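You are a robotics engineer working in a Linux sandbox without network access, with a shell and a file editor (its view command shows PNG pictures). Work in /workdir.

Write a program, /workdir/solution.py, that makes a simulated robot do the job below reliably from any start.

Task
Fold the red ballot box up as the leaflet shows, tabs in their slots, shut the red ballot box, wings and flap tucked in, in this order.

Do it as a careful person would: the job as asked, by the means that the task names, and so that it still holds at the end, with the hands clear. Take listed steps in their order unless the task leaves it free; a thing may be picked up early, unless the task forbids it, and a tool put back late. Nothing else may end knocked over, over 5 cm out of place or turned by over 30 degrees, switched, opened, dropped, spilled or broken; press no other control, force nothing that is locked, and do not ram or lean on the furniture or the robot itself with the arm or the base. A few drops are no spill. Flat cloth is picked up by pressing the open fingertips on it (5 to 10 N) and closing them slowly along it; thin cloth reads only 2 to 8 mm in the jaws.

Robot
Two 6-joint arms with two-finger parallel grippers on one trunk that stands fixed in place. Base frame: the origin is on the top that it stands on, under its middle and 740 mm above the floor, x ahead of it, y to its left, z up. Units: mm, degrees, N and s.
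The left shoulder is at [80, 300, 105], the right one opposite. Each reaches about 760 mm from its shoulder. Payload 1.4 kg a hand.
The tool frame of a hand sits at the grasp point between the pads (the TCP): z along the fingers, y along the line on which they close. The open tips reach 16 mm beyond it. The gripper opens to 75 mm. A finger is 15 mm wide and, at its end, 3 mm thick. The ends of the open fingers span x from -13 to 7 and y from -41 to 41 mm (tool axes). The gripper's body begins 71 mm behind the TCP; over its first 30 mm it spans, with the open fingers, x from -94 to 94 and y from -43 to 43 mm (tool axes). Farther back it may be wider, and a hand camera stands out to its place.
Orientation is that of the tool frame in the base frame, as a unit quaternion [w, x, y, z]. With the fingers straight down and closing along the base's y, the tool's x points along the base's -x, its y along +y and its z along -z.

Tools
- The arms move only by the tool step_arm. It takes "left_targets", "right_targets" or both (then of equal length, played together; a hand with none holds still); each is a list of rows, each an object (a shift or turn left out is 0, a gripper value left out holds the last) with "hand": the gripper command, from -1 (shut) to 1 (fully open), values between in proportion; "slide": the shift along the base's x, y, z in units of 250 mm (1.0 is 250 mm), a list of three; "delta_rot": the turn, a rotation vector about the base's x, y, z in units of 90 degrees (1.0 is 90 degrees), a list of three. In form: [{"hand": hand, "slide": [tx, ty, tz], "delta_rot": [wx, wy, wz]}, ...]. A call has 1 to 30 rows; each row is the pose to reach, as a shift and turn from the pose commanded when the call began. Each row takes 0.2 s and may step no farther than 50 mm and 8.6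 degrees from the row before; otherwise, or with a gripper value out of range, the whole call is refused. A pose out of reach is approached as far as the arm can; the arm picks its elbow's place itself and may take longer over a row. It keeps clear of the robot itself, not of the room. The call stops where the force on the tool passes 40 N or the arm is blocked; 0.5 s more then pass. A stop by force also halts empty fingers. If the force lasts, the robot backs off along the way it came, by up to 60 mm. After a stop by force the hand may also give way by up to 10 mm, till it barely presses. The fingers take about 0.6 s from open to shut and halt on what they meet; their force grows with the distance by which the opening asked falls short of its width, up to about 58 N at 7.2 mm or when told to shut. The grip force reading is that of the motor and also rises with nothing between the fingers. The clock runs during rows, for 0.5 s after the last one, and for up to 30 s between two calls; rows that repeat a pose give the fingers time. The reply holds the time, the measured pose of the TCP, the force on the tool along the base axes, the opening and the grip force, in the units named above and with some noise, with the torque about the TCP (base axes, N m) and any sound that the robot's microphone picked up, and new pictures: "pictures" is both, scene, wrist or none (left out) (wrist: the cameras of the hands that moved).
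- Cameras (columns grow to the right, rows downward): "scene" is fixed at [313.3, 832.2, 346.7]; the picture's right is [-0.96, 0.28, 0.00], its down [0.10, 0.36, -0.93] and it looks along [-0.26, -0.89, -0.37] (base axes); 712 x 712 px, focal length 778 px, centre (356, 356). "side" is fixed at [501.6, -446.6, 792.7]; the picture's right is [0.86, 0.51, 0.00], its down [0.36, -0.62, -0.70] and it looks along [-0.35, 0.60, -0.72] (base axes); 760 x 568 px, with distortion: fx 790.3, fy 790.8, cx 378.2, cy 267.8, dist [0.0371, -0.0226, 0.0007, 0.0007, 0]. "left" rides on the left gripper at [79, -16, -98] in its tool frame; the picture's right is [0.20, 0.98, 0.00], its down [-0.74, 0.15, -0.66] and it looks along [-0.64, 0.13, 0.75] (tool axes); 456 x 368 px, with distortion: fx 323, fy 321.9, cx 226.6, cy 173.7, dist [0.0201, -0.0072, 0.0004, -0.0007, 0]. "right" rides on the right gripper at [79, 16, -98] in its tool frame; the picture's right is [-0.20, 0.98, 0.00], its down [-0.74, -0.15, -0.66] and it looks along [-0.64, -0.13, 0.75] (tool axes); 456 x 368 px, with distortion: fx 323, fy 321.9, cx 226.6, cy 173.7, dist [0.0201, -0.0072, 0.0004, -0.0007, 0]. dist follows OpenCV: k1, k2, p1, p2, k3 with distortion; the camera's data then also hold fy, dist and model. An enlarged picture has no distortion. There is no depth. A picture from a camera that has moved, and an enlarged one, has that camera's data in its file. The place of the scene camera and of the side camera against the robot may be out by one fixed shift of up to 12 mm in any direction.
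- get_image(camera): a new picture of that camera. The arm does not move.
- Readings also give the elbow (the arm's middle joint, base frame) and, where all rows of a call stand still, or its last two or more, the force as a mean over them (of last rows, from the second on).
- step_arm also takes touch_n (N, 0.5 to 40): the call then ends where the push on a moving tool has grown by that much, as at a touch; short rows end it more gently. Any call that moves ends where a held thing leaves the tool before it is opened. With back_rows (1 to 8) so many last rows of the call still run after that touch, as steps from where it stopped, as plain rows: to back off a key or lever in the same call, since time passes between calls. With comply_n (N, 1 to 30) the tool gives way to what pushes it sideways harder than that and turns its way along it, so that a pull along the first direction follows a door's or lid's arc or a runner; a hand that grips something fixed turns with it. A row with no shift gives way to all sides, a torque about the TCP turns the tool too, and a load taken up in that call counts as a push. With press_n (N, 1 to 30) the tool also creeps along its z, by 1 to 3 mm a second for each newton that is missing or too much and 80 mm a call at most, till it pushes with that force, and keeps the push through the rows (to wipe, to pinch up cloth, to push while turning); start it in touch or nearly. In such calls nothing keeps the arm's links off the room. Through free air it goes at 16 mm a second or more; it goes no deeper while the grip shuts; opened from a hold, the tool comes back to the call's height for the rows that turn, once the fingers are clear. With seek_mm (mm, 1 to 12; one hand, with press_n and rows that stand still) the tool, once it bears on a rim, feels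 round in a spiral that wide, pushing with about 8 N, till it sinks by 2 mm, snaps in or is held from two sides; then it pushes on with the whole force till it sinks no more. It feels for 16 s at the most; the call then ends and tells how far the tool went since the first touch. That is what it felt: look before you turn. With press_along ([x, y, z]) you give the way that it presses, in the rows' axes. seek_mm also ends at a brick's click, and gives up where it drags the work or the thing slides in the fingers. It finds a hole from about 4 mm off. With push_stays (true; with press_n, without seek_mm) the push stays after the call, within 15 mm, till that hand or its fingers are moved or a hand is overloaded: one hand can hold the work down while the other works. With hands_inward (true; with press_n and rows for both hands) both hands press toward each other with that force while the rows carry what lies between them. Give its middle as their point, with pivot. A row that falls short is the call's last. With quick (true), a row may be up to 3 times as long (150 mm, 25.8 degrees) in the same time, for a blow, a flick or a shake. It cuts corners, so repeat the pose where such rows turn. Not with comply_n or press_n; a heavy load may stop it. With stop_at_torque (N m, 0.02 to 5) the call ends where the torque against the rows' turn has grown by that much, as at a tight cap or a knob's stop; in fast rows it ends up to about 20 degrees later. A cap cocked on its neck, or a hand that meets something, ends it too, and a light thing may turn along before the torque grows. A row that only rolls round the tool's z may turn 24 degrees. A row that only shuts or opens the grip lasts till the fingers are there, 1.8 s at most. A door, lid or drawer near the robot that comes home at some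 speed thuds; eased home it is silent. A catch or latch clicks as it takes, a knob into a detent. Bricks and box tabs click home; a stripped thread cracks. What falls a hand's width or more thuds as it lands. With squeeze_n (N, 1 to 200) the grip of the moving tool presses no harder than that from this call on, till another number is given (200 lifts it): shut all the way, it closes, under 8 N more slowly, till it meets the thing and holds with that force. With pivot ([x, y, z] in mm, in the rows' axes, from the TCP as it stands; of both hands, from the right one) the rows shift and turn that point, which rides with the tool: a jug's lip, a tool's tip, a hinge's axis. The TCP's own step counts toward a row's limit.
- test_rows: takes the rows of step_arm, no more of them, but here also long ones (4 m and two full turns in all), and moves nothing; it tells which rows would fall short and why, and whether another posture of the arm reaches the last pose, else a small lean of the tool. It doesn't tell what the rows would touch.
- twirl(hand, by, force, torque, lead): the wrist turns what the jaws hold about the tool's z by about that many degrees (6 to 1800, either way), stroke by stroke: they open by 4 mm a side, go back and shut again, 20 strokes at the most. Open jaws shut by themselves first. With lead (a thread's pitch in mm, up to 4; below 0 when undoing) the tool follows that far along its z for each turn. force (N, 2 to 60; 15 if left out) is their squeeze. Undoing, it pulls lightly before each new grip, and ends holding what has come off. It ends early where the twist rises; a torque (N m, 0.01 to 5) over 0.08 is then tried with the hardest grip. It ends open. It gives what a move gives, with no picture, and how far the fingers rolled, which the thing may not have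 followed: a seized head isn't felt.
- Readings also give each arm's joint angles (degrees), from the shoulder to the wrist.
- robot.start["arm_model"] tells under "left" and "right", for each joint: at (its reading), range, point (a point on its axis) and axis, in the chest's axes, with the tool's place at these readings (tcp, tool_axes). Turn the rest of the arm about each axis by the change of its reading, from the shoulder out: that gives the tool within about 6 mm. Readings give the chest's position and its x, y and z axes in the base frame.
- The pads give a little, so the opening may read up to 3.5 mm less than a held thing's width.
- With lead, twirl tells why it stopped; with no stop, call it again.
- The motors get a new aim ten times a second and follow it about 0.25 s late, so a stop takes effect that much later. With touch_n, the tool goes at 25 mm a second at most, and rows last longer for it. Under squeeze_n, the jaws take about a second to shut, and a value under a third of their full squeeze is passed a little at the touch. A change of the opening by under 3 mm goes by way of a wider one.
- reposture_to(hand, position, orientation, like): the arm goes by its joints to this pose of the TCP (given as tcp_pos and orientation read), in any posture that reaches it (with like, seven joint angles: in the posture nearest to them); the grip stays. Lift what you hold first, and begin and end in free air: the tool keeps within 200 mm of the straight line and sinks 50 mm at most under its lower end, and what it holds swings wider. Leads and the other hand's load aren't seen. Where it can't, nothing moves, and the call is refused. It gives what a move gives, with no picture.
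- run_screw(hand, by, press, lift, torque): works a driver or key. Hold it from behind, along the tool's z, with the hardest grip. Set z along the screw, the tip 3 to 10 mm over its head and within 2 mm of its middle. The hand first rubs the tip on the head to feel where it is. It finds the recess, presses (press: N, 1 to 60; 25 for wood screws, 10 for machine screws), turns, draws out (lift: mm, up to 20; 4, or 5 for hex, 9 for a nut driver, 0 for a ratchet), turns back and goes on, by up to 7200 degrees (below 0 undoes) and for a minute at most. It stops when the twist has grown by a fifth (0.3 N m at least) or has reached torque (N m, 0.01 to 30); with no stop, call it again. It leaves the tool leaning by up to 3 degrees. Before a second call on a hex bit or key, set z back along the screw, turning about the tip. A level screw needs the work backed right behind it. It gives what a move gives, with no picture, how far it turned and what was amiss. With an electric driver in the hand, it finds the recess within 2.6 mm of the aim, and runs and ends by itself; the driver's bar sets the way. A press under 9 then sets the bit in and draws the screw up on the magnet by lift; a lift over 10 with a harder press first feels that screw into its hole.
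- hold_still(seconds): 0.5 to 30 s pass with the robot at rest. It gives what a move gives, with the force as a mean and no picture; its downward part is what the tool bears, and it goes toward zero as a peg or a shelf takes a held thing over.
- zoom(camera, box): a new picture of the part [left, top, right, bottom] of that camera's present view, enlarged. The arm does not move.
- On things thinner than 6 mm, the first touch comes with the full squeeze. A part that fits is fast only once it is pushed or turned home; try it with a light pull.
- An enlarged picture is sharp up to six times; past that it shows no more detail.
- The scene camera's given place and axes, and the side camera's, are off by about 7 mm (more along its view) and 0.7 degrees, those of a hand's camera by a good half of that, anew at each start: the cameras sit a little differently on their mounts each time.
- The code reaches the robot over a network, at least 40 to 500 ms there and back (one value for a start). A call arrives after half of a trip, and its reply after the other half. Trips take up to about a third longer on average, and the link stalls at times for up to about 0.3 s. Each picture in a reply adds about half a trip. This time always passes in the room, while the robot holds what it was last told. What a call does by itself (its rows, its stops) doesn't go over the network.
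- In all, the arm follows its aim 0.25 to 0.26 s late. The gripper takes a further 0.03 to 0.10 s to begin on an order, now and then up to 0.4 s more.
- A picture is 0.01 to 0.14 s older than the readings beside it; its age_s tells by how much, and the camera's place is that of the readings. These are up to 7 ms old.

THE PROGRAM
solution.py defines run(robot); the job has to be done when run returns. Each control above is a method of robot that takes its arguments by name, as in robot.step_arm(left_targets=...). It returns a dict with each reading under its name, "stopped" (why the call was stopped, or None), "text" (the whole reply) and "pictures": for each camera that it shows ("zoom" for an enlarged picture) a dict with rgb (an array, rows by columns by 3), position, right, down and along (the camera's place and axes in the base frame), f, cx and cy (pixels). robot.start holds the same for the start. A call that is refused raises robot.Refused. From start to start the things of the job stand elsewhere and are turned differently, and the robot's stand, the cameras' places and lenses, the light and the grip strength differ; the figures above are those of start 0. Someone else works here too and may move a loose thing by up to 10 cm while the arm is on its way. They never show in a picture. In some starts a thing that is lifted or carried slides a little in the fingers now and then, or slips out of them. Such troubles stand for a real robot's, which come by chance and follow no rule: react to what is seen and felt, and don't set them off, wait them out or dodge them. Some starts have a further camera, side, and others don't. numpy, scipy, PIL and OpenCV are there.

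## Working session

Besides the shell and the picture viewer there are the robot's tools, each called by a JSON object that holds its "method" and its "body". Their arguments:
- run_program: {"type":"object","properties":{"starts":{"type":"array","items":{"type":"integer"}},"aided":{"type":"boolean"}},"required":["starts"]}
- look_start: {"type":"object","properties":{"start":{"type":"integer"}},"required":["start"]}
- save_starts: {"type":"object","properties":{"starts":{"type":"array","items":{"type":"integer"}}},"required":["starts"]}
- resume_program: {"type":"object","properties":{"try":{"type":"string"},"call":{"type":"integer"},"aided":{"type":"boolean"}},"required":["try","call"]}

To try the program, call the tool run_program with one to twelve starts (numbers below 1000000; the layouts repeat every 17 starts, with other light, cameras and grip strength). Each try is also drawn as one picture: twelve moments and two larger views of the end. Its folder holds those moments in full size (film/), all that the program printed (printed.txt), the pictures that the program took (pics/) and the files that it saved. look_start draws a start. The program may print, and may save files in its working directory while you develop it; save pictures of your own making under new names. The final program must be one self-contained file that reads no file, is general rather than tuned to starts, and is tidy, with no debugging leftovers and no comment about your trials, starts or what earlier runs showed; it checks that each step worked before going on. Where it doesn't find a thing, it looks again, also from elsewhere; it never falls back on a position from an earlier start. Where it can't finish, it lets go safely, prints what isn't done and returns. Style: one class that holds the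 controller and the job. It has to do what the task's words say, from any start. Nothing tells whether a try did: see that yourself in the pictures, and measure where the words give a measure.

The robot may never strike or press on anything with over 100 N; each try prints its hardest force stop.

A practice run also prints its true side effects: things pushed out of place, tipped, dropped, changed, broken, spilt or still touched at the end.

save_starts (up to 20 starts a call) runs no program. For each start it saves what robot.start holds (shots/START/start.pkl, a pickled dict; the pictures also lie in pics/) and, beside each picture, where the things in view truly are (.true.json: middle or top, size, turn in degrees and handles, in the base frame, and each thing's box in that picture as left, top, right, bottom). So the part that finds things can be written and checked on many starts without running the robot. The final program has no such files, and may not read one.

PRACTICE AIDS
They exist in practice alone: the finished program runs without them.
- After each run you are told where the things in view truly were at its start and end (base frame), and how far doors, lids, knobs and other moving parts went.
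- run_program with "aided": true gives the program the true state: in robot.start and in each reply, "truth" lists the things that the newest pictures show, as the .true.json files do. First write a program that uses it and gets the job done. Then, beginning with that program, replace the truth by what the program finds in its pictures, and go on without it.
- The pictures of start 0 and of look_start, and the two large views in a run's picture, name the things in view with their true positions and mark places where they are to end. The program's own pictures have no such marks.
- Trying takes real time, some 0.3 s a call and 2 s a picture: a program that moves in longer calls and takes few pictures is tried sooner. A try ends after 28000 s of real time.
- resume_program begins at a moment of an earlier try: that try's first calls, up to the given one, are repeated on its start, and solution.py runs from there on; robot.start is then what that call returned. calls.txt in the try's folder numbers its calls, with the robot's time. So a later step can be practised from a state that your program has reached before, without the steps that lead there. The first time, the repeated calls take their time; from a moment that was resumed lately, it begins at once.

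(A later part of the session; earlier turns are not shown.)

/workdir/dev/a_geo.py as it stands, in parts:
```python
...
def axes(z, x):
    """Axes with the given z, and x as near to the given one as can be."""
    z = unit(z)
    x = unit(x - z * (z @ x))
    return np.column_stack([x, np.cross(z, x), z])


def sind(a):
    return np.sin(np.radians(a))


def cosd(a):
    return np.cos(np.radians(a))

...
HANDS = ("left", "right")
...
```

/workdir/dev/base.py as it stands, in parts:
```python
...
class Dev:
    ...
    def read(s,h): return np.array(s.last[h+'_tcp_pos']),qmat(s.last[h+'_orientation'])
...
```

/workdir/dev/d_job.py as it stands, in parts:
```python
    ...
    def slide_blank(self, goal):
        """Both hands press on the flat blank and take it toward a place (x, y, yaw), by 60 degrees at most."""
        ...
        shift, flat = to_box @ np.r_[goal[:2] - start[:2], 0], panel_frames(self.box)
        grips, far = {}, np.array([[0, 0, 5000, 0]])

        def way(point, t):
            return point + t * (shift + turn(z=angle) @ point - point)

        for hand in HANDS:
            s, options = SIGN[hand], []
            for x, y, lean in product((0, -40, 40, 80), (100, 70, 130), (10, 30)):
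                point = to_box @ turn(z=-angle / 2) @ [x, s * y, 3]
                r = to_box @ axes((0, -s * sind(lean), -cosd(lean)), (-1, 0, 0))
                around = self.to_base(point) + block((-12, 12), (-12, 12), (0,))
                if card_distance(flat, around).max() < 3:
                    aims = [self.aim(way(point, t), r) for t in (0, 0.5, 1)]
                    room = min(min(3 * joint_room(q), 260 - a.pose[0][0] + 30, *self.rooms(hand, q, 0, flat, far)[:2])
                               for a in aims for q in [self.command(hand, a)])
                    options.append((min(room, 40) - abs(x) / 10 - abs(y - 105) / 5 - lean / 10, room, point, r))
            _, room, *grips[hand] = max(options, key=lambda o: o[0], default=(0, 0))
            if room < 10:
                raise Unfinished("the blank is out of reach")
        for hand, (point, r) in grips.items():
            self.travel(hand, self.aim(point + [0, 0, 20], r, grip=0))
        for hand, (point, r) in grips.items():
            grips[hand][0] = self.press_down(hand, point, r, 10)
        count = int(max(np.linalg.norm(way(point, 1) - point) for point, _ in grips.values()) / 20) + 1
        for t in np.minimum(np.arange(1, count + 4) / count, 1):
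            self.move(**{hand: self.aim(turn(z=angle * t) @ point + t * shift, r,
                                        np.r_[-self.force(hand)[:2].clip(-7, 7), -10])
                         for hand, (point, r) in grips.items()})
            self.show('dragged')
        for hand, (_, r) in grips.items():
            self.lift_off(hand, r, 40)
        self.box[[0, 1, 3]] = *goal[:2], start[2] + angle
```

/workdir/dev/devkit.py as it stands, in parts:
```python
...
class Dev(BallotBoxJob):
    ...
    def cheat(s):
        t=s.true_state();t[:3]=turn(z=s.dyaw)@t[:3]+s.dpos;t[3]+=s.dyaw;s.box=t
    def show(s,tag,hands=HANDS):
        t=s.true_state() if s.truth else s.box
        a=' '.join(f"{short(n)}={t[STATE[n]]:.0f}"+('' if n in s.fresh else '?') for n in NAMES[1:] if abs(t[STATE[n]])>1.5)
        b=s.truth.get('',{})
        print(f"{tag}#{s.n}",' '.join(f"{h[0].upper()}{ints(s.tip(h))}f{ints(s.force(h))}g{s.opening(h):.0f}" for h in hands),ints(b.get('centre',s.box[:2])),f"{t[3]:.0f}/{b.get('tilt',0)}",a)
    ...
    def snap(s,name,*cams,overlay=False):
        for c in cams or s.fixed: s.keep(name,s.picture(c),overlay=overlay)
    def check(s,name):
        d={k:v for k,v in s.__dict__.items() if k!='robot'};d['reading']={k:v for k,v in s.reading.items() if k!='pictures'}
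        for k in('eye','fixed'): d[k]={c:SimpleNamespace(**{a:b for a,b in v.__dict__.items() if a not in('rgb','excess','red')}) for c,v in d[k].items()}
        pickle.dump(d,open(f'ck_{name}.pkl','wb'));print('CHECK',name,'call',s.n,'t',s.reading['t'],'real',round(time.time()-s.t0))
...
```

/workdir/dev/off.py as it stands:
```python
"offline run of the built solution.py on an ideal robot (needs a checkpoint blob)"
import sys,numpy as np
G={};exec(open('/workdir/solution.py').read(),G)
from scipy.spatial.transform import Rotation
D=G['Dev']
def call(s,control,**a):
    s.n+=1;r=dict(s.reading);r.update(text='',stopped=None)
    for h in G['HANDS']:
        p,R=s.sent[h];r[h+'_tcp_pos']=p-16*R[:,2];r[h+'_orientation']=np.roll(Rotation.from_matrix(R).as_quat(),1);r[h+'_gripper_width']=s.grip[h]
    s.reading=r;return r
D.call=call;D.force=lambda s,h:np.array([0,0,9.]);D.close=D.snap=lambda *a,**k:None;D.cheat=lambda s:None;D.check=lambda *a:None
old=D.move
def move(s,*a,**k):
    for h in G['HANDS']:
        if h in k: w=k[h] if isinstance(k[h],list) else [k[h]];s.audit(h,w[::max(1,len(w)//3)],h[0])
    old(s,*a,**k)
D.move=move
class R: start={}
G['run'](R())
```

{"method": "resume_program", "body": {"try": "014_start11", "call": 50, "aided": true}}

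```text
start 11: the program crashed; ended at 160 s after 32 calls; force stops 0; side effects: ballot box front is still touched; ballot box back is still touched; picture: runs/022_start11/film.png
truly, at the start (base frame, mm): red ballot box middle [186.0, 17.0, 2.0], turned 80.0 degrees; red ballot box right inner wall middle [223.0, 212.0, 2.0], turned to 0.0 degrees (shut 90.0, open 0.0); red ballot box right front ear middle [293.0, 119.0, 2.0], turned to -0.0 degrees (shut 90.0, open 0.0); red ballot box right wall top middle [216.0, 179.0, 2.0], turned to 0.0 degrees (shut 90.0, open 0.0); red ballot box left front ear middle [250.0, -117.0, 2.0], turned to -0.0 degrees (shut 90.0, open 0.0); red ballot box right outer wall middle [210.0, 144.0, 2.0], turned to -0.0 degrees (shut 90.0, open 0.0); red ballot box left inner wall middle [150.0, -179.0, 2.0], turned to 0.0 degrees (shut 90.0, open 0.0); red ballot box left wall top middle [157.0, -146.0, 2.0], turned to 0.0 degrees (shut 90.0, open 0.0); red ballot box left outer wall middle [163.0, -111.0, 2.0], turned to -0.0 degrees (shut 90.0, open 0.0); red ballot box right back ear middle [123.0, 150.0, 2.0], turned to -0.0 degrees (shut 90.0, open 0.0); red ballot box front wall middle [273.0, 1.0, 2.0], turned to 0.0 degrees (shut 90.0, open 0.0); red ballot box left back ear middle [80.0, -86.0, 2.0], turned to 0.0 degrees (shut 90.0, open 0.0); red ballot box right lid wing middle [34.0, 157.0, 2.0], turned to 0.0 degrees (shut 90.0, open 0.0); red ballot box back wall middle [100.0, 32.0, 2.0], turned to -0.0 degrees (shut 90.0, open 0.0)
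truly, at the end (base frame, mm): red ballot box middle [193.0, -84.0, 2.0], turned 25.0 degrees; red ballot box left front ear middle [121.0, -214.0, 2.0], turned to 0.5 degrees (shut 90.0, open 0.0); red ballot box right back ear middle [265.0, 45.0, 2.0], turned to 0.3 degrees (shut 90.0, open 0.0); red ballot box back wall middle [156.0, -5.0, 2.0], turned to -0.0 degrees (shut 90.0, open 0.0); red ballot box front wall middle [231.0, -164.0, 2.0], turned to 0.0 degrees (shut 90.0, open 0.0); red ballot box left outer wall middle [76.0, -139.0, 2.0], turned to 0.1 degrees (shut 90.0, open 0.0); red ballot box right outer wall middle [311.0, -29.0, 2.0], turned to 0.1 degrees (shut 90.0, open 0.0); red ballot box right lid wing middle [219.0, 121.0, 2.0], turned to 0.2 degrees (shut 90.0, open 0.0); red ballot box lid middle [119.0, 74.0, 2.0], turned to 0.1 degrees (shut 90.0, open 0.0); red ballot box left wall top middle [44.0, -154.0, 2.0], turned to 0.4 degrees (shut 90.0, open 0.0); red ballot box right wall top middle [343.0, -15.0, 2.0], turned to -0.0 degrees (shut 90.0, open 0.0); red ballot box left inner wall middle [13.0, -169.0, 2.0], turned to -0.0 degrees (shut 90.0, open 0.0); red ballot box right inner wall middle [374.0, 0.0, 2.0], turned to -0.0 degrees (shut 90.0, open 0.0); red ballot box left back ear middle [48.0, -57.0, 2.0], turned to 0.3 degrees (shut 90.0, open 0.0); red ballot box right front ear middle [339.0, -112.0, 2.0], turned to 0.1 degrees (shut 90.0, open 0.0); red ballot box tuck flap middle [85.0, 149.0, 2.0], turned to 0.0 degrees (shut 90.0, open 0.0)
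truly, parts that move: red ballot box right inner wall turns from 90 (shut) to 0 (open) degrees: 0 at the start, 0 to 0 on the way, -0 at the end; red ballot box right front ear turns from 90 (shut) to 0 (open) degrees: -0 at the start, -0 to 0.1 on the way, 0.1 at the end; red ballot box right wall top turns from 90 (shut) to 0 (open) degrees: 0 at the start, 0 to 0 on the way, -0 at the end; red ballot box left front ear turns from 90 (shut) to 0 (open) degrees: -0 at the start, -0 to 0.5 on the way, 0.5 at the end; red ballot box right outer wall turns from 90 (shut) to 0 (open) degrees: -0 at the start, -0 to 0.1 on the way, 0.1 at the end; red ballot box left inner wall turns from 90 (shut) to 0 (open) degrees: 0 at the start, 0 to 0 on the way, -0 at the end; red ballot box left wall top turns from 90 (shut) to 0 (open) degrees: 0 at the start, 0 to 0.7 on the way, 0.4 at the end; red ballot box left outer wall turns from 90 (shut) to 0 (open) degrees: -0 at the start, -0 to 0.2 on the way, 0.1 at the end
2] 62/0 
dragged#62 L[13,-40,4]f[2,2,7]g0 R[-170,-29,4]f[6,-4,10]g0 [192,-42,2] 60/0 
dragged#63 L[8,-43,4]f[3,3,9]g0 R[-183,-22,4]f[6,-4,10]g0 [191,-47,2] 58/0 
dragged#64 L[-4,-52,4]f[3,3,9]g0 R[-199,-15,4]f[7,-4,11]g0 [191,-58,2] 54/0 
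dragged#65 L[-4,-52,4]f[3,3,9]g0 R[-199,-14,4]f[6,-4,12]g0 [191,-59,2] 54/0 
dragged#66 L[-5,-52,4]f[2,3,10]g0 R[-200,-14,4]f[5,-3,11]g0 [191,-59,2] 54/0 
dragged#67 L[-5,-53,4]f[2,2,10]g0 R[-201,-14,3]f[5,-3,13]g0 [191,-59,2] 54/0 
[200.  -80.    0.   39.8]
A#70 L[86,43,38]f[0,-1,-0]g0 R[-93,-54,41]f[0,-0,0]g0 [191,-59,2] 54/0 
[192.7 -55.6   0.   54.1]
dragged#78 L[48,86,6]f[-2,4,11]g0 R[-46,-91,4]f[4,0,10]g0 [191,-60,2] 54/0 
dragged#79 L[60,65,7]f[-4,4,9]g0 R[-58,-92,5]f[6,-2,12]g0 [197,-67,2] 47/0 
dragged#80 L[71,47,7]f[-4,4,9]g0 R[-79,-82,4]f[6,-4,13]g0 [198,-72,2] 40/0 
dragged#81 L[77,29,7]f[2,4,17]g0 R[-101,-64,3]f[5,-6,20]g0 [197,-78,1] 31/0 
TEXT 82 ["right hand out of reach, approached as far as the arm can: row 2 (row 2: the arm would meet the robot's body; short by 5.0 mm and 1.0 degrees)"]
Traceback (most recent call last):
  File "solution.py", line 1047, in run
    s.slide_blank(np.array([200,-80,0.]));s.snap('A','side',overlay=True);print(s.box[:4]);s.show('A');s.cheat();print(s.box[:4])
    ~~~~~~~~~~~~~^^^^^^^^^^^^^^^^^^^^^^^^
  File "solution.py", line 956, in slide_blank
    self.move(**{hand: self.aim(turn(z=angle * t) @ point + t * shift, r,
    ~~~~~~~~~^^^^^^^^^^^^^^^^^^^^^^^^^^^^^^^^^^^^^^^^^^^^^^^^^^^^^^^^^^^^
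  File "solution.py", line 620, in move
    self.drive({h: [(self.command(h, a), a.grip) for a in w] for h, w in ways.items()}, step, hold)
    ~~~~~~~~~~^^^^^^^^^^^^^^^^^^^^^^^^^^^^^^^^^^^^^^^^^^^^^^^^^^^^^^^^^^^^^^^^^^^^^^^^^^^^^^^^^^^^^
  File "solution.py", line 992, in drive
    return super().drive(ways,*a,**k)
           ~~~~~~~~~~~~~^^^^^^^^^^^^^
  File "solution.py", line 655, in drive
    raise Unfinished(reply["stopped"] or "a pose was out of reach")
<run_path>.Unfinished: a pose was out of reach
```

```bash
cd /workdir && python3 - <<'E'
p='/workdir/dev/d_job.py';s=open(p).read()
s=s.replace("(100, 70, 130), (10, 30))","(120, 90, 150), (3, 25))").replace("axes((0, -s * sind(lean), -cosd(lean)), (-1, 0, 0))","axes((0.2, -s * sind(lean), -cosd(lean)), (-1, 0, 0))")
s=s.replace("abs(y - 105) / 5 - lean / 10","abs(y - 125) / 5 - lean / 2").replace("for point, _ in grips.values()) / 20) + 1","for point, _ in grips.values()) / 14) + 1").replace("count + 4","count + 2")
s=s.replace("            self.show('dragged')\n","            if round(t*count)%3==0: self.show('dragged')\n")
open(p,'w').write(s)
E
cat > dev/exp.py <<'E'
def run(robot):
    s=Dev(robot);s.home={h:np.array([0,15,82,78,90,0.]) for h in HANDS}
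    for k in range(4):
        s.slide_blank(np.array([200,-70 if abs(s.box[3])<20 else -20,0.]));s.snap('A','side',overlay=True);print(s.box[:4]);s.cheat();print(s.box[:4])
        if abs(s.box[3])<4 and np.linalg.norm(s.box[:2]-[200,-70])<12: break
    s.check('A')
E
./mk 014_start11 cal; python3 dev/off.py | grep -A8 -m1 "^l"
```

```text
/workdir/runs/014_start11/ck_cal.pkl call 50
l [56,-16,143,48,98,58] [77,72,78,4,1]
l [56,-15,144,48,98,58] [77,72,78,4,1]
r [47,-0,129,42,93,48] [140,90,80,5,2]
r [47,1,131,43,94,47] [140,90,80,5,2]
l [53,-13,143,47,98,55] [85,74,71,4,1]
r [47,-1,133,43,95,48] [130,88,82,5,2]
l [51,-10,141,46,98,53] [94,77,68,4,1]
r [47,-4,136,43,95,48] [119,86,78,5,2]
l [50,-8,139,46,97,51] [104,80,67,4,1]
```

{"method": "resume_program", "body": {"try": "014_start11", "call": 50, "aided": true}}

```text
start 11: the program crashed; ended at 136 s after 15 calls; force stops 0; side effects: ballot box is still touched; ballot box left side is still touched; picture: runs/023_start11/film.png
truly, at the start (base frame, mm): red ballot box middle [186.0, 17.0, 2.0], turned 80.0 degrees; red ballot box right inner wall middle [223.0, 212.0, 2.0], turned to 0.0 degrees (shut 90.0, open 0.0); red ballot box right front ear middle [293.0, 119.0, 2.0], turned to -0.0 degrees (shut 90.0, open 0.0); red ballot box right wall top middle [216.0, 179.0, 2.0], turned to 0.0 degrees (shut 90.0, open 0.0); red ballot box left front ear middle [250.0, -117.0, 2.0], turned to -0.0 degrees (shut 90.0, open 0.0); red ballot box right outer wall middle [210.0, 144.0, 2.0], turned to -0.0 degrees (shut 90.0, open 0.0); red ballot box left inner wall middle [150.0, -179.0, 2.0], turned to 0.0 degrees (shut 90.0, open 0.0); red ballot box left wall top middle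 [157.0, -146.0, 2.0], turned to 0.0 degrees (shut 90.0, open 0.0); red ballot box left outer wall middle [163.0, -111.0, 2.0], turned to -0.0 degrees (shut 90.0, open 0.0); red ballot box right back ear middle [123.0, 150.0, 2.0], turned to -0.0 degrees (shut 90.0, open 0.0); red ballot box front wall middle [273.0, 1.0, 2.0], turned to 0.0 degrees (shut 90.0, open 0.0); red ballot box left back ear middle [80.0, -86.0, 2.0], turned to 0.0 degrees (shut 90.0, open 0.0); red ballot box right lid wing middle [34.0, 157.0, 2.0], turned to 0.0 degrees (shut 90.0, open 0.0); red ballot box back wall middle [100.0, 32.0, 2.0], turned to -0.0 degrees (shut 90.0, open 0.0)
truly, at the end (base frame, mm): red ballot box middle [183.0, -5.0, 2.0], turned 64.0 degrees; red ballot box right outer wall middle [241.0, 111.0, 2.0], turned to 0.0 degrees (shut 90.0, open 0.0); red ballot box left outer wall middle [125.0, -121.0, 2.0], turned to -0.0 degrees (shut 90.0, open 0.0); red ballot box left wall top middle [110.0, -153.0, 2.0], turned to 0.7 degrees (shut 90.0, open 0.0); red ballot box left front ear middle [207.0, -151.0, 2.0], turned to 0.2 degrees (shut 90.0, open 0.0); red ballot box right wall top middle [256.0, 143.0, 2.0], turned to 0.0 degrees (shut 90.0, open 0.0); red ballot box right back ear middle [159.0, 141.0, 2.0], turned to 0.1 degrees (shut 90.0, open 0.0); red ballot box left inner wall middle [94.0, -183.0, 2.0], turned to 0.1 degrees (shut 90.0, open 0.0); red ballot box right inner wall middle [272.0, 173.0, 2.0], turned to 0.0 degrees (shut 90.0, open 0.0); red ballot box right front ear middle [314.0, 64.0, 2.0], turned to 0.1 degrees (shut 90.0, open 0.0); red ballot box back wall middle [104.0, 34.0, 2.0], turned to 0.0 degrees (shut 90.0, open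 0.0); red ballot box left back ear middle [52.0, -74.0, 2.0], turned to 0.1 degrees (shut 90.0, open 0.0); red ballot box front wall middle [262.0, -44.0, 2.0], turned to 0.2 degrees (shut 90.0, open 0.0); red ballot box right lid wing middle [75.0, 171.0, 2.0], turned to 0.1 degrees (shut 90.0, open 0.0); red ballot box lid middle [26.0, 73.0, 2.0], turned to -0.0 degrees (shut 90.0, open 0.0); red ballot box left lid wing middle [-23.0, -26.0, 2.0], turned to 0.0 degrees (shut 90.0, open 0.0)
truly, parts that move: red ballot box right inner wall turns from 90 (shut) to 0 (open) degrees: 0 at the start, 0 to 0 on the way, 0 at the end; red ballot box right front ear turns from 90 (shut) to 0 (open) degrees: -0 at the start, -0 to 0.1 on the way, 0.1 at the end; red ballot box right wall top turns from 90 (shut) to 0 (open) degrees: 0 at the start, 0 to 0 on the way, 0 at the end; red ballot box left front ear turns from 90 (shut) to 0 (open) degrees: -0 at the start, -0 to 0.2 on the way, 0.2 at the end; red ballot box right outer wall turns from 90 (shut) to 0 (open) degrees: -0 at the start, -0 to -0 on the way, 0 at the end; red ballot box left inner wall turns from 90 (shut) to 0 (open) degrees: 0 at the start, 0 to 0.1 on the way, 0.1 at the end; red ballot box left wall top turns from 90 (shut) to 0 (open) degrees: 0 at the start, 0 to 0.7 on the way, 0.7 at the end; red ballot box left outer wall turns from 90 (shut) to 0 (open) degrees: -0 at the start, -0 to -0 on the way, -0 at the end
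dragged#60 L[91,12,5]f[1,1,0]g0 R[-130,-47,6]f[3,-3,10]g0 [196,-5,2] 67/0 
dragged#63 L[78,-17,6]f[-5,-2,10]g0 R[-145,-17,5]f[4,-4,10]g0 [183,-5,2] 64/0 
TEXT 65 ["right hand out of reach, approached as far as the arm can: row 2 (row 2: the arm would meet the robot's body; short by 7.0 mm and 1.0 degrees)"]
Traceback (most recent call last):
  File "solution.py", line 1047, in run
    s.slide_blank(np.array([200,-70 if abs(s.box[3])<20 else -20,0.]));s.snap('A','side',overlay=True);print(s.box[:4]);s.cheat();print(s.box[:4])
    ~~~~~~~~~~~~~^^^^^^^^^^^^^^^^^^^^^^^^^^^^^^^^^^^^^^^^^^^^^^^^^^^^^
  File "solution.py", line 956, in slide_blank
    self.move(**{hand: self.aim(turn(z=angle * t) @ point + t * shift, r,
    ~~~~~~~~~^^^^^^^^^^^^^^^^^^^^^^^^^^^^^^^^^^^^^^^^^^^^^^^^^^^^^^^^^^^^
  File "solution.py", line 620, in move
    self.drive({h: [(self.command(h, a), a.grip) for a in w] for h, w in ways.items()}, step, hold)
    ~~~~~~~~~~^^^^^^^^^^^^^^^^^^^^^^^^^^^^^^^^^^^^^^^^^^^^^^^^^^^^^^^^^^^^^^^^^^^^^^^^^^^^^^^^^^^^^
  File "solution.py", line 992, in drive
    return super().drive(ways,*a,**k)
           ~~~~~~~~~~~~~^^^^^^^^^^^^^
  File "solution.py", line 655, in drive
    raise Unfinished(reply["stopped"] or "a pose was out of reach")
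<run_path>.Unfinished: a pose was out of reach
```

```bash
cd /workdir; wc -l dev/*.py
```

```text
  348 dev/a_geo.py
  177 dev/b_vis.py
   85 dev/base.py
  377 dev/c_ctl.py
   26 dev/cal1.py
   33 dev/cal2.py
   32 dev/cal3.py
   60 dev/d_job.py
   81 dev/devkit.py
   32 dev/dry.py
    6 dev/exp.py
   15 dev/geo.py
   39 dev/kin.py
   17 dev/mont.py
   19 dev/off.py
   19 dev/rect.py
    9 dev/t_find.py
  165 dev/vis.py
 1540 total
```

```bash
cd /workdir; cat dev/a_geo.py
```

```text
from itertools import product
from types import SimpleNamespace

import cv2
import numpy as np
from scipy.spatial import ConvexHull
from scipy.spatial.distance import cdist
from scipy.spatial.transform import Rotation

# ---------------------------------------------------------------- rotations

def turn(x=0.0, y=0.0, z=0.0):
    """Rotation matrix of a rotation vector in degrees."""
    size = (x * x + y * y + z * z) ** 0.5
    if size < 1e-9:
        return np.eye(3)
    k = np.array([[0, -z, y], [z, 0, -x], [-y, x, 0]]) / size
    return np.eye(3) + np.sin(np.radians(size)) * k + (1 - np.cos(np.radians(size))) * k @ k


def turn_of(matrix):
    return Rotation.from_matrix(matrix).as_rotvec(degrees=True)


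def unit(v):
    v = np.asarray(v, float)
    return v / np.linalg.norm(v)


def axes(z, x):
    """Axes with the given z, and x as near to the given one as can be."""
    z = unit(z)
    x = unit(x - z * (z @ x))
    return np.column_stack([x, np.cross(z, x), z])


def sind(a):
    return np.sin(np.radians(a))


def cosd(a):
    return np.cos(np.radians(a))

# ---------------------------------------------------------------- the arms
# A tool pose is (place of the middle of the fingertips, axes).

HANDS = ("left", "right")
SIGN = {"left": 1, "right": -1}
OTHER = {"left": "right", "right": "left"}
SHOULDER = {h: np.array([60.0, 300.0 * SIGN[h], 105.0]) for h in HANDS}
LOW = np.array([-148, -88, 2, -88, 2, -118.0])
HIGH = np.array([173, 118, 175, 88, 178, 118.0])
DOWN = np.diag([-1.0, 1.0, -1.0])
TIP = 16.0                                                  # fingertips beyond the TCP
GIVE = np.degrees(1 / np.array([80, 80, 80, 10, 10, 10.0]))  # servo, degrees per N m
FLEX = np.array([0.09, 0.09, 0.08, 0.9, 1.3, 0.9])           # behind the motors, degrees per N m


def chain(hand, q):
    """Tool pose, a point on each joint's axis, and those axes."""
    s = SIGN[hand]
    r = turn(z=-s * q[0])
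    p1 = SHOULDER[hand] + 20 * r[:, 0]
    side = r[:, 1]
    p2 = p1 + r @ turn(y=q[1]) @ [0, 0, 264]
    p3 = p2 + r @ turn(y=q[1] + q[2] - 90) @ [245, 0, 60]
    r = r @ turn(y=q[1] + q[2] + q[3] - 180)
    p4, ahead = p3 - 73.9 * r[:, 2], r[:, 0]
    r = r @ turn(x=s * (q[4] - 90)) @ turn(z=s * q[5])
    return ((p4 + r @ [-44, 0, -166.4 - TIP], r @ DOWN), np.array([SHOULDER[hand], p1, p2, p3, p4, p4]),
            np.array([[0, 0, -s], side, side, side, s * ahead, s * r[:, 2]]))


def joints_for(hand, pose):
    """Joint angles for a tool pose; out of reach, those of the stretched arm."""
    s, (p, r) = SIGN[hand], pose
    wrist = p - (166.4 + TIP) * r[:, 2] - 44 * r[:, 0] - SHOULDER[hand]
    azimuth = np.degrees(np.arctan2(wrist[1], wrist[0]))
    m = turn(z=-azimuth) @ r @ DOWN
    pitch, yaw, roll = np.degrees([np.arctan2(m[0, 2], m[2, 2]), -np.arcsin(np.clip(m[1, 2], -1, 1)),
                                   np.arctan2(m[1, 0], m[1, 1])])
    out, up = np.hypot(*wrist[:2]) - 20 + 73.9 * sind(pitch), wrist[2] + 73.9 * cosd(pitch)
    fore = np.hypot(245, 60)
    bend = np.arccos(np.clip((out ** 2 + up ** 2 - 264 ** 2 - fore ** 2) / (2 * 264 * fore), -1, 1))
    shoulder = np.degrees(np.arctan2(out, up) - np.arctan2(fore * np.sin(bend), 264 + fore * np.cos(bend)))
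    elbow = np.degrees(bend + np.arctan2(60, 245))
    return np.array([-s * azimuth, shoulder, elbow, (pitch - shoulder - elbow) % 360 - 180, 90 + s * yaw, s * roll])


def joint_room(q):
    return min((q - LOW).min(), (HIGH - q).min(), q[2] - 20)


def torques(hand, q, force, at=(0, 0, 0)):
    """Joint torques (N m) of a force at a point of the tool."""
    (p, r), points, lines = chain(hand, q)
    return (np.cross(p + r @ at - points, force) * lines).sum(1) / 1000


def sag(hand, q):
    """How far the arm's own weight bends each joint."""
    (p, r), pts, lines = chain(hand, q)
    where = np.array([(pts[1] + pts[2]) / 2, (pts[2] + pts[3]) / 2,
                      (pts[3] + pts[4]) / 2 + 30 * SIGN[hand] * lines[4], pts[4] + 20 * r[:, 2],
                      p + r @ [-40, 0, -116]])
    weight = 9.81 * np.array([1.47, 0.98, 0.47, 0.4, 0.55])
    load = np.zeros(6)
    for j in range(1, 6):
        lever = weight[j - 1:] @ (where[j - 1:] - pts[j])
        load[j] = (lever[0] * lines[j, 1] - lever[1] * lines[j, 0]) / 1000
    return FLEX * load


def true_pose(hand, q, error, bent=None):
    """Where the tool is at motor angles q; error: stand shift, stand turn, joint offsets."""
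    p, r = chain(hand, q + error[6:12] + (sag(hand, q) if bent is None else bent))[0]
    stand = turn(*error[3:6])
    return SHOULDER[hand] + error[:3] + stand @ (p - SHOULDER[hand]), stand @ r


def motor_angles(hand, pose, error):
    """The inverse of true_pose."""
    stand = turn(*error[3:6]).T
    q = joints_for(hand, (SHOULDER[hand] + stand @ (pose[0] - SHOULDER[hand] - error[:3]), stand @ pose[1]))
    return q - error[6:12] - sag(hand, q - error[6:12])


def block(xs, ys, zs):
    return np.array([[x, y, z] for x in xs for y in ys for z in zs], float)


# One finger, from its tip back: (z, how far it reaches toward -x, thickness).
FINGER = [(0, -6, 2), (-20, -23, 5.5), (-50, -50, 17), (-68, -88, 26), (-87, -92, 26)]
FINGER_BLOCKS = [np.vstack([block((x, 7), (0, t), (z,)) for z, x, t in pair]) for pair in zip(FINGER, FINGER[1:])]
PALM = block((-94, 12), (-48, 48), (-87, -117))
FINGER_HULLS = [ConvexHull(b).equations for b in FINGER_BLOCKS]
PALM_HULL = ConvexHull(PALM).equations
MAST = [((0, 0, 5), (0, 0, 35), 52), ((0, 0, 50), (0, 0, 85), 38), ((0, 0, 80), (-170, 0, 650), 22)]


def arm_rods(hand, q, error):
    """The arm behind the palm as rods (end, end, radius)."""
    (p, r), pts, lines = chain(hand, q + error[6:12])
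    side, ahead, y = lines[1], SIGN[hand] * lines[4], -16 * SIGN[hand]
    knee = pts[2] + turn(*(side * -63)) @ unit(pts[3] - pts[2]) * 60
    rods = [(pts[0] - [0, 0, 100], pts[0], 42), (pts[1] - 15 * side, pts[1] + 15 * side, 46), (pts[1], pts[2], 42),
            (pts[2] - 20 * side, pts[2] + 20 * side, 50), (pts[2], knee, 50), (knee, pts[3], 38),
            (pts[3] - 12 * side, pts[3] + 12 * side, 42), (pts[3], pts[4], 38), (pts[4], pts[4] + 75 * ahead, 40),
            (p + r @ [-44, 0, -125], pts[4], 32), (p + r @ [-20, 0, -141], p + r @ [80, y, -124], 7),
            (p + r @ [85, y, -121], p + r @ [87, y, -123], 19)]
    stand = turn(*error[3:6])
    return [(*(SHOULDER[hand] + error[:3] + stand @ (e - SHOULDER[hand]) for e in (a, b)), size) for a, b, size in rods]


def balls_of(rods):
    """Rods as rows of (x, y, z, radius)."""
    return np.array([[*(np.array(a) + t * np.subtract(b, a)), size] for a, b, size in rods
                     for t in np.linspace(0, 1, 2 + int(np.linalg.norm(np.subtract(b, a)) / max(size, 15)))])


FINGER_SKIN = np.array([[x, y, -z] for z in (0, 7, 14, 21, 30, 40, 50, 59, 68, 78)
                        for reach, thick in [[np.interp(z, [-f[0] for f in FINGER], [f[k] for f in FINGER]) for k in (1, 2)]]
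                        for x in np.linspace(reach, 6.5, 2 + int(-reach / 14)) for y in (0, thick)])
PALM_SKIN = block(np.linspace(-94, 12, 7), np.linspace(-48, 48, 7), (-87, -117))
MAST_BALLS = balls_of(MAST)


def hand_skin(pose, opening):
    """Points on fingers and palm as rows of (x, y, z, 0)."""
    finger = FINGER_SKIN + [0, opening / 2, 0]
    points = np.vstack([finger, finger * [1, -1, 1], PALM_SKIN]) @ pose[1].T + pose[0]
    return np.column_stack([points, np.zeros(len(points))])


def gap(a, b):
    """Least distance between two sets of balls."""
    return (cdist(a[:, :3], b[:, :3]) - a[:, 3:] - b[:, 3]).min()


def arm_shape(hand, q, opening, error):
    """Balls that cover an arm: its root, its middle, and its hand."""
    rods = arm_rods(hand, q, error)
    return (balls_of(rods[:3]), balls_of(rods[3:9]),
            np.vstack([hand_skin(true_pose(hand, q, error, 0), opening), balls_of(rods[9:])]))


SWEEP = np.array([6, 6, 5.5, 4.5, 3.5, 1.8])  # about how far the hand goes, mm per degree of each joint


def free_way(start, goal, is_free):
    """Joint angles to pass on a free way from start to goal (two growing trees, then short cuts), or None."""
    random = np.random.default_rng(0)

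    def reach(a, b, most=np.inf):
        """How far it is free from a toward b."""
        count = int(np.linalg.norm((b - a) * SWEEP) / 14) + 1
        for k in range(count):
            if k >= most or not is_free(a + (b - a) * (k + 1) / count):
                return a + (b - a) * k / count
        return b

    def grow(tree, target, most):
        branch = min(tree, key=lambda way: np.linalg.norm((way[-1] - target) * SWEEP))
        end = reach(branch[-1], target, most)
        if not np.array_equal(end, branch[-1]):
            branch = branch + [end]
            tree.append(branch)
        return branch

    trees, way = [[[start]], [[goal]]], [start, goal] if reach(start, goal) is goal else None
    for k in range(0 if way else 600):
        near = start + (goal - start) * random.uniform() + random.normal(size=6) * (140 + k / 2) / SWEEP
        one = grow(trees[k % 2], np.clip(near, LOW + 4, HIGH - 4), 10)
        two = grow(trees[1 - k % 2], one[-1], np.inf)
        if np.array_equal(one[-1], two[-1]):
            way = two + one[-2::-1] if k % 2 else one + two[-2::-1]
            break
    if way is None:
        return None
    short, k = [], 0
    while k < len(way) - 1:
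        k = next(j for j in range(len(way) - 1, k, -1) if j == k + 1 or reach(way[k], way[j]) is way[j])
        short.append(way[k])
    return short


def rod_distance(a0, a1, b0, b1):
    """Distance between segments; the arguments broadcast."""
    u, v, w = a1 - a0, b1 - b0, a0 - b0
    uu, vv, uv, uw, vw = ((m * n).sum(-1) for m, n in ((u, u), (v, v), (u, v), (u, w), (v, w)))
    s = np.clip((uv * vw - vv * uw) / (uu * vv - uv * uv + 1e-9), 0, 1)
    t = np.clip((uv * s + vw) / (vv + 1e-9), 0, 1)
    s = np.clip((uv * t - uw) / (uu + 1e-9), 0, 1)
    return np.linalg.norm(w + s[..., None] * u - t[..., None] * v, axis=-1)

# ---------------------------------------------------------------- the box
# Box axes: x along the floor, y toward the lid, z up. Panels are given as they lie in the flat blank:
# (parent, point on the crease, direction of the crease, outline).

def both_halves(half):
    return half + [(-x, y) for x, y in half[::-1]]


def make_panels():
    ear = [(95, 59.7), (143, 59.7), (146.5, 63), (146.5, 101.5), (122, 115), (95, 117)]
    wing = [(87, 122), (96, 123), (106, 127.5), (116, 136), (126, 148), (134, 159), (141, 170), (141, 203), (87, 222)]
    flap = [(82.7, 228.7), (82.7, 266), (81.2, 273.7), (76.8, 280.1), (70.4, 284.5), (62.7, 286)]
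    panels = {"floor": (None, (0, 0), (1, 0), both_halves([(98.1, -56.5), (98.1, 56.5)])),
              "front": ("floor", (0, -56.5), (-1, 0), both_halves([(95, -119.3), (95, -56.5)])),
              "back": ("floor", (0, 56.5), (1, 0), both_halves([(95, 56.5), (95, 119.6)])),
              "lid": ("back", (0, 119.6), (1, 0), both_halves([(87.5, 119.6), (87.5, 228.7)])),
              "flap": ("lid", (0, 228.7), (1, 0), both_halves(flap))}
    for s, end in ((1, "+"), (-1, "-")):
        for name, parent, crease, outline in (
                ("front ear", "front", 95, [(x, -y) for x, y in ear]), ("back ear", "back", 95, ear),
                ("outer", "floor", 98.1, [(98.1, -57.8), (161.2, -57.8), (161.2, 57.8), (98.1, 57.8)]),
                ("top", "outer" + end, 161.2, [(161.2, -53.7), (168, -53.7), (168, 53.7), (161.2, 53.7)]),
                ("inner", "top" + end, 168, [(168, -53.7), (228.3, -51), (228.3, 51), (168, 53.7)]),
                ("wing", "lid", 87, wing)):
            panels[name + end] = (parent, (s * crease, 0), (0, -s), [(s * x, y) for x, y in outline])
    return panels


PANELS = make_panels()
NAMES = list(PANELS)
INDEX = {name: i for i, name in enumerate(NAMES)}
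HOLES = {"floor": [[(a * 88.8, b * 18), (a * 93.6, b * 18), (a * 93.6, b * 41.5), (a * 88.8, b * 41.5)]
                   for a in (1, -1) for b in (1, -1)],
         "lid": [both_halves([(45, 154.5), (45, 162.5)])],
         "front": [[(10 * cosd(a), 10 * sind(a) - 119.3) for a in range(0, 181, 30)]]}
HALF = 1.5  # half the card's thickness


def anticlockwise(outline):
    p = np.array(outline, float)
    q = np.roll(p, -1, 0)
    return p if (p[:, 0] * q[:, 1] - p[:, 1] * q[:, 0]).sum() > 0 else p[::-1]


def half_planes(outline):
    p = anticlockwise(outline)
    e = np.roll(p, -1, 0) - p
    n = np.column_stack([e[:, 1], -e[:, 0]]) / np.linalg.norm(e, axis=1)[:, None]
    return n.T, (n * p).sum(1)


BORDERS = [half_planes(PANELS[name][3]) for name in NAMES]
HOLE_BORDERS = [[half_planes(hole) for hole in HOLES.get(name, [])] for name in NAMES]


def on_panel(i, xy):
    normals, offsets = BORDERS[i]
    inside = (xy @ normals < offsets).all(1)
    for normals, offsets in HOLE_BORDERS[i]:
        inside &= ~(xy @ normals < offsets).all(1)
    return inside


def rim_samples(step):
    """Rows of (panel, x, y, direction x, direction y) along all edges."""
    rows = []
    for i, name in enumerate(NAMES):
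        for ring in [anticlockwise(PANELS[name][3])] + [anticlockwise(h)[::-1] for h in HOLES.get(name, [])]:
            for a, b in zip(ring, np.roll(ring, -1, 0)):
                t, count = unit(b - a), max(1, round(np.linalg.norm(b - a) / step))
                for p in a + np.outer((np.arange(count) + 0.5) / count, b - a):
                    at_tab = abs(p[0]) > 228 and 17 < abs(p[1]) < 43
                    if not at_tab and on_panel(i, (p + [-t[1] / 2, t[0] / 2])[None])[0]:
                        rows.append([i, *p, *t])
    return np.array(rows)


RIM = rim_samples(4)
# The state of the box: x, y, z, yaw, tilt about its x and y, then the angle of every crease.
STATE = {name: i for i, name in enumerate(["x", "y", "z", "yaw", "tilt x", "tilt y"] + NAMES[1:])}


def panel_frames(state):
    """For each panel the turn and shift that take the flat blank to the base frame."""
    r, p = np.empty((len(NAMES), 3, 3)), np.empty((len(NAMES), 3))
    r[0], p[0] = turn(z=state[3]) @ turn(state[4], state[5]), state[:3] + [0, 0, HALF]
    for i, name in enumerate(NAMES[1:], 1):
        parent, (x, y), (dx, dy), _ = PANELS[name]
        j, fold = INDEX[parent], turn(dx * state[5 + i], dy * state[5 + i])
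        r[i], p[i] = r[j] @ fold, p[j] + r[j] @ ([x, y, 0] - fold @ [x, y, 0])
    return r, p


def first_hit(frames, origin, rays):
    """How far along each ray the card is met; infinite where it is not."""
    nearest = np.full(len(rays), np.inf)
    for i, (r, p) in enumerate(zip(*frames)):
        o, d = (origin - p) @ r, rays @ r
        t = (np.sign(o[2]) * HALF - o[2]) / np.where(abs(d[:, 2]) < 1e-9, 1e-9, d[:, 2])
        met = (t > 0) & (t < nearest) & on_panel(i, o[:2] + t[:, None] * d[:, :2])
        nearest[met] = t[met]
    return nearest


def card_distance(frames, points, names=NAMES):
    """Distance of each point from the named panels."""
    nearest = np.full(len(points), np.inf)
    for i in map(INDEX.get, names):
        flat = (points - frames[1][i]) @ frames[0][i]
        beside = (flat[:, :2] @ BORDERS[i][0] - BORDERS[i][1]).max(1)
        nearest = np.minimum(nearest, np.hypot(beside.clip(0), (abs(flat[:, 2]) - HALF).clip(0)))
    return nearest
```

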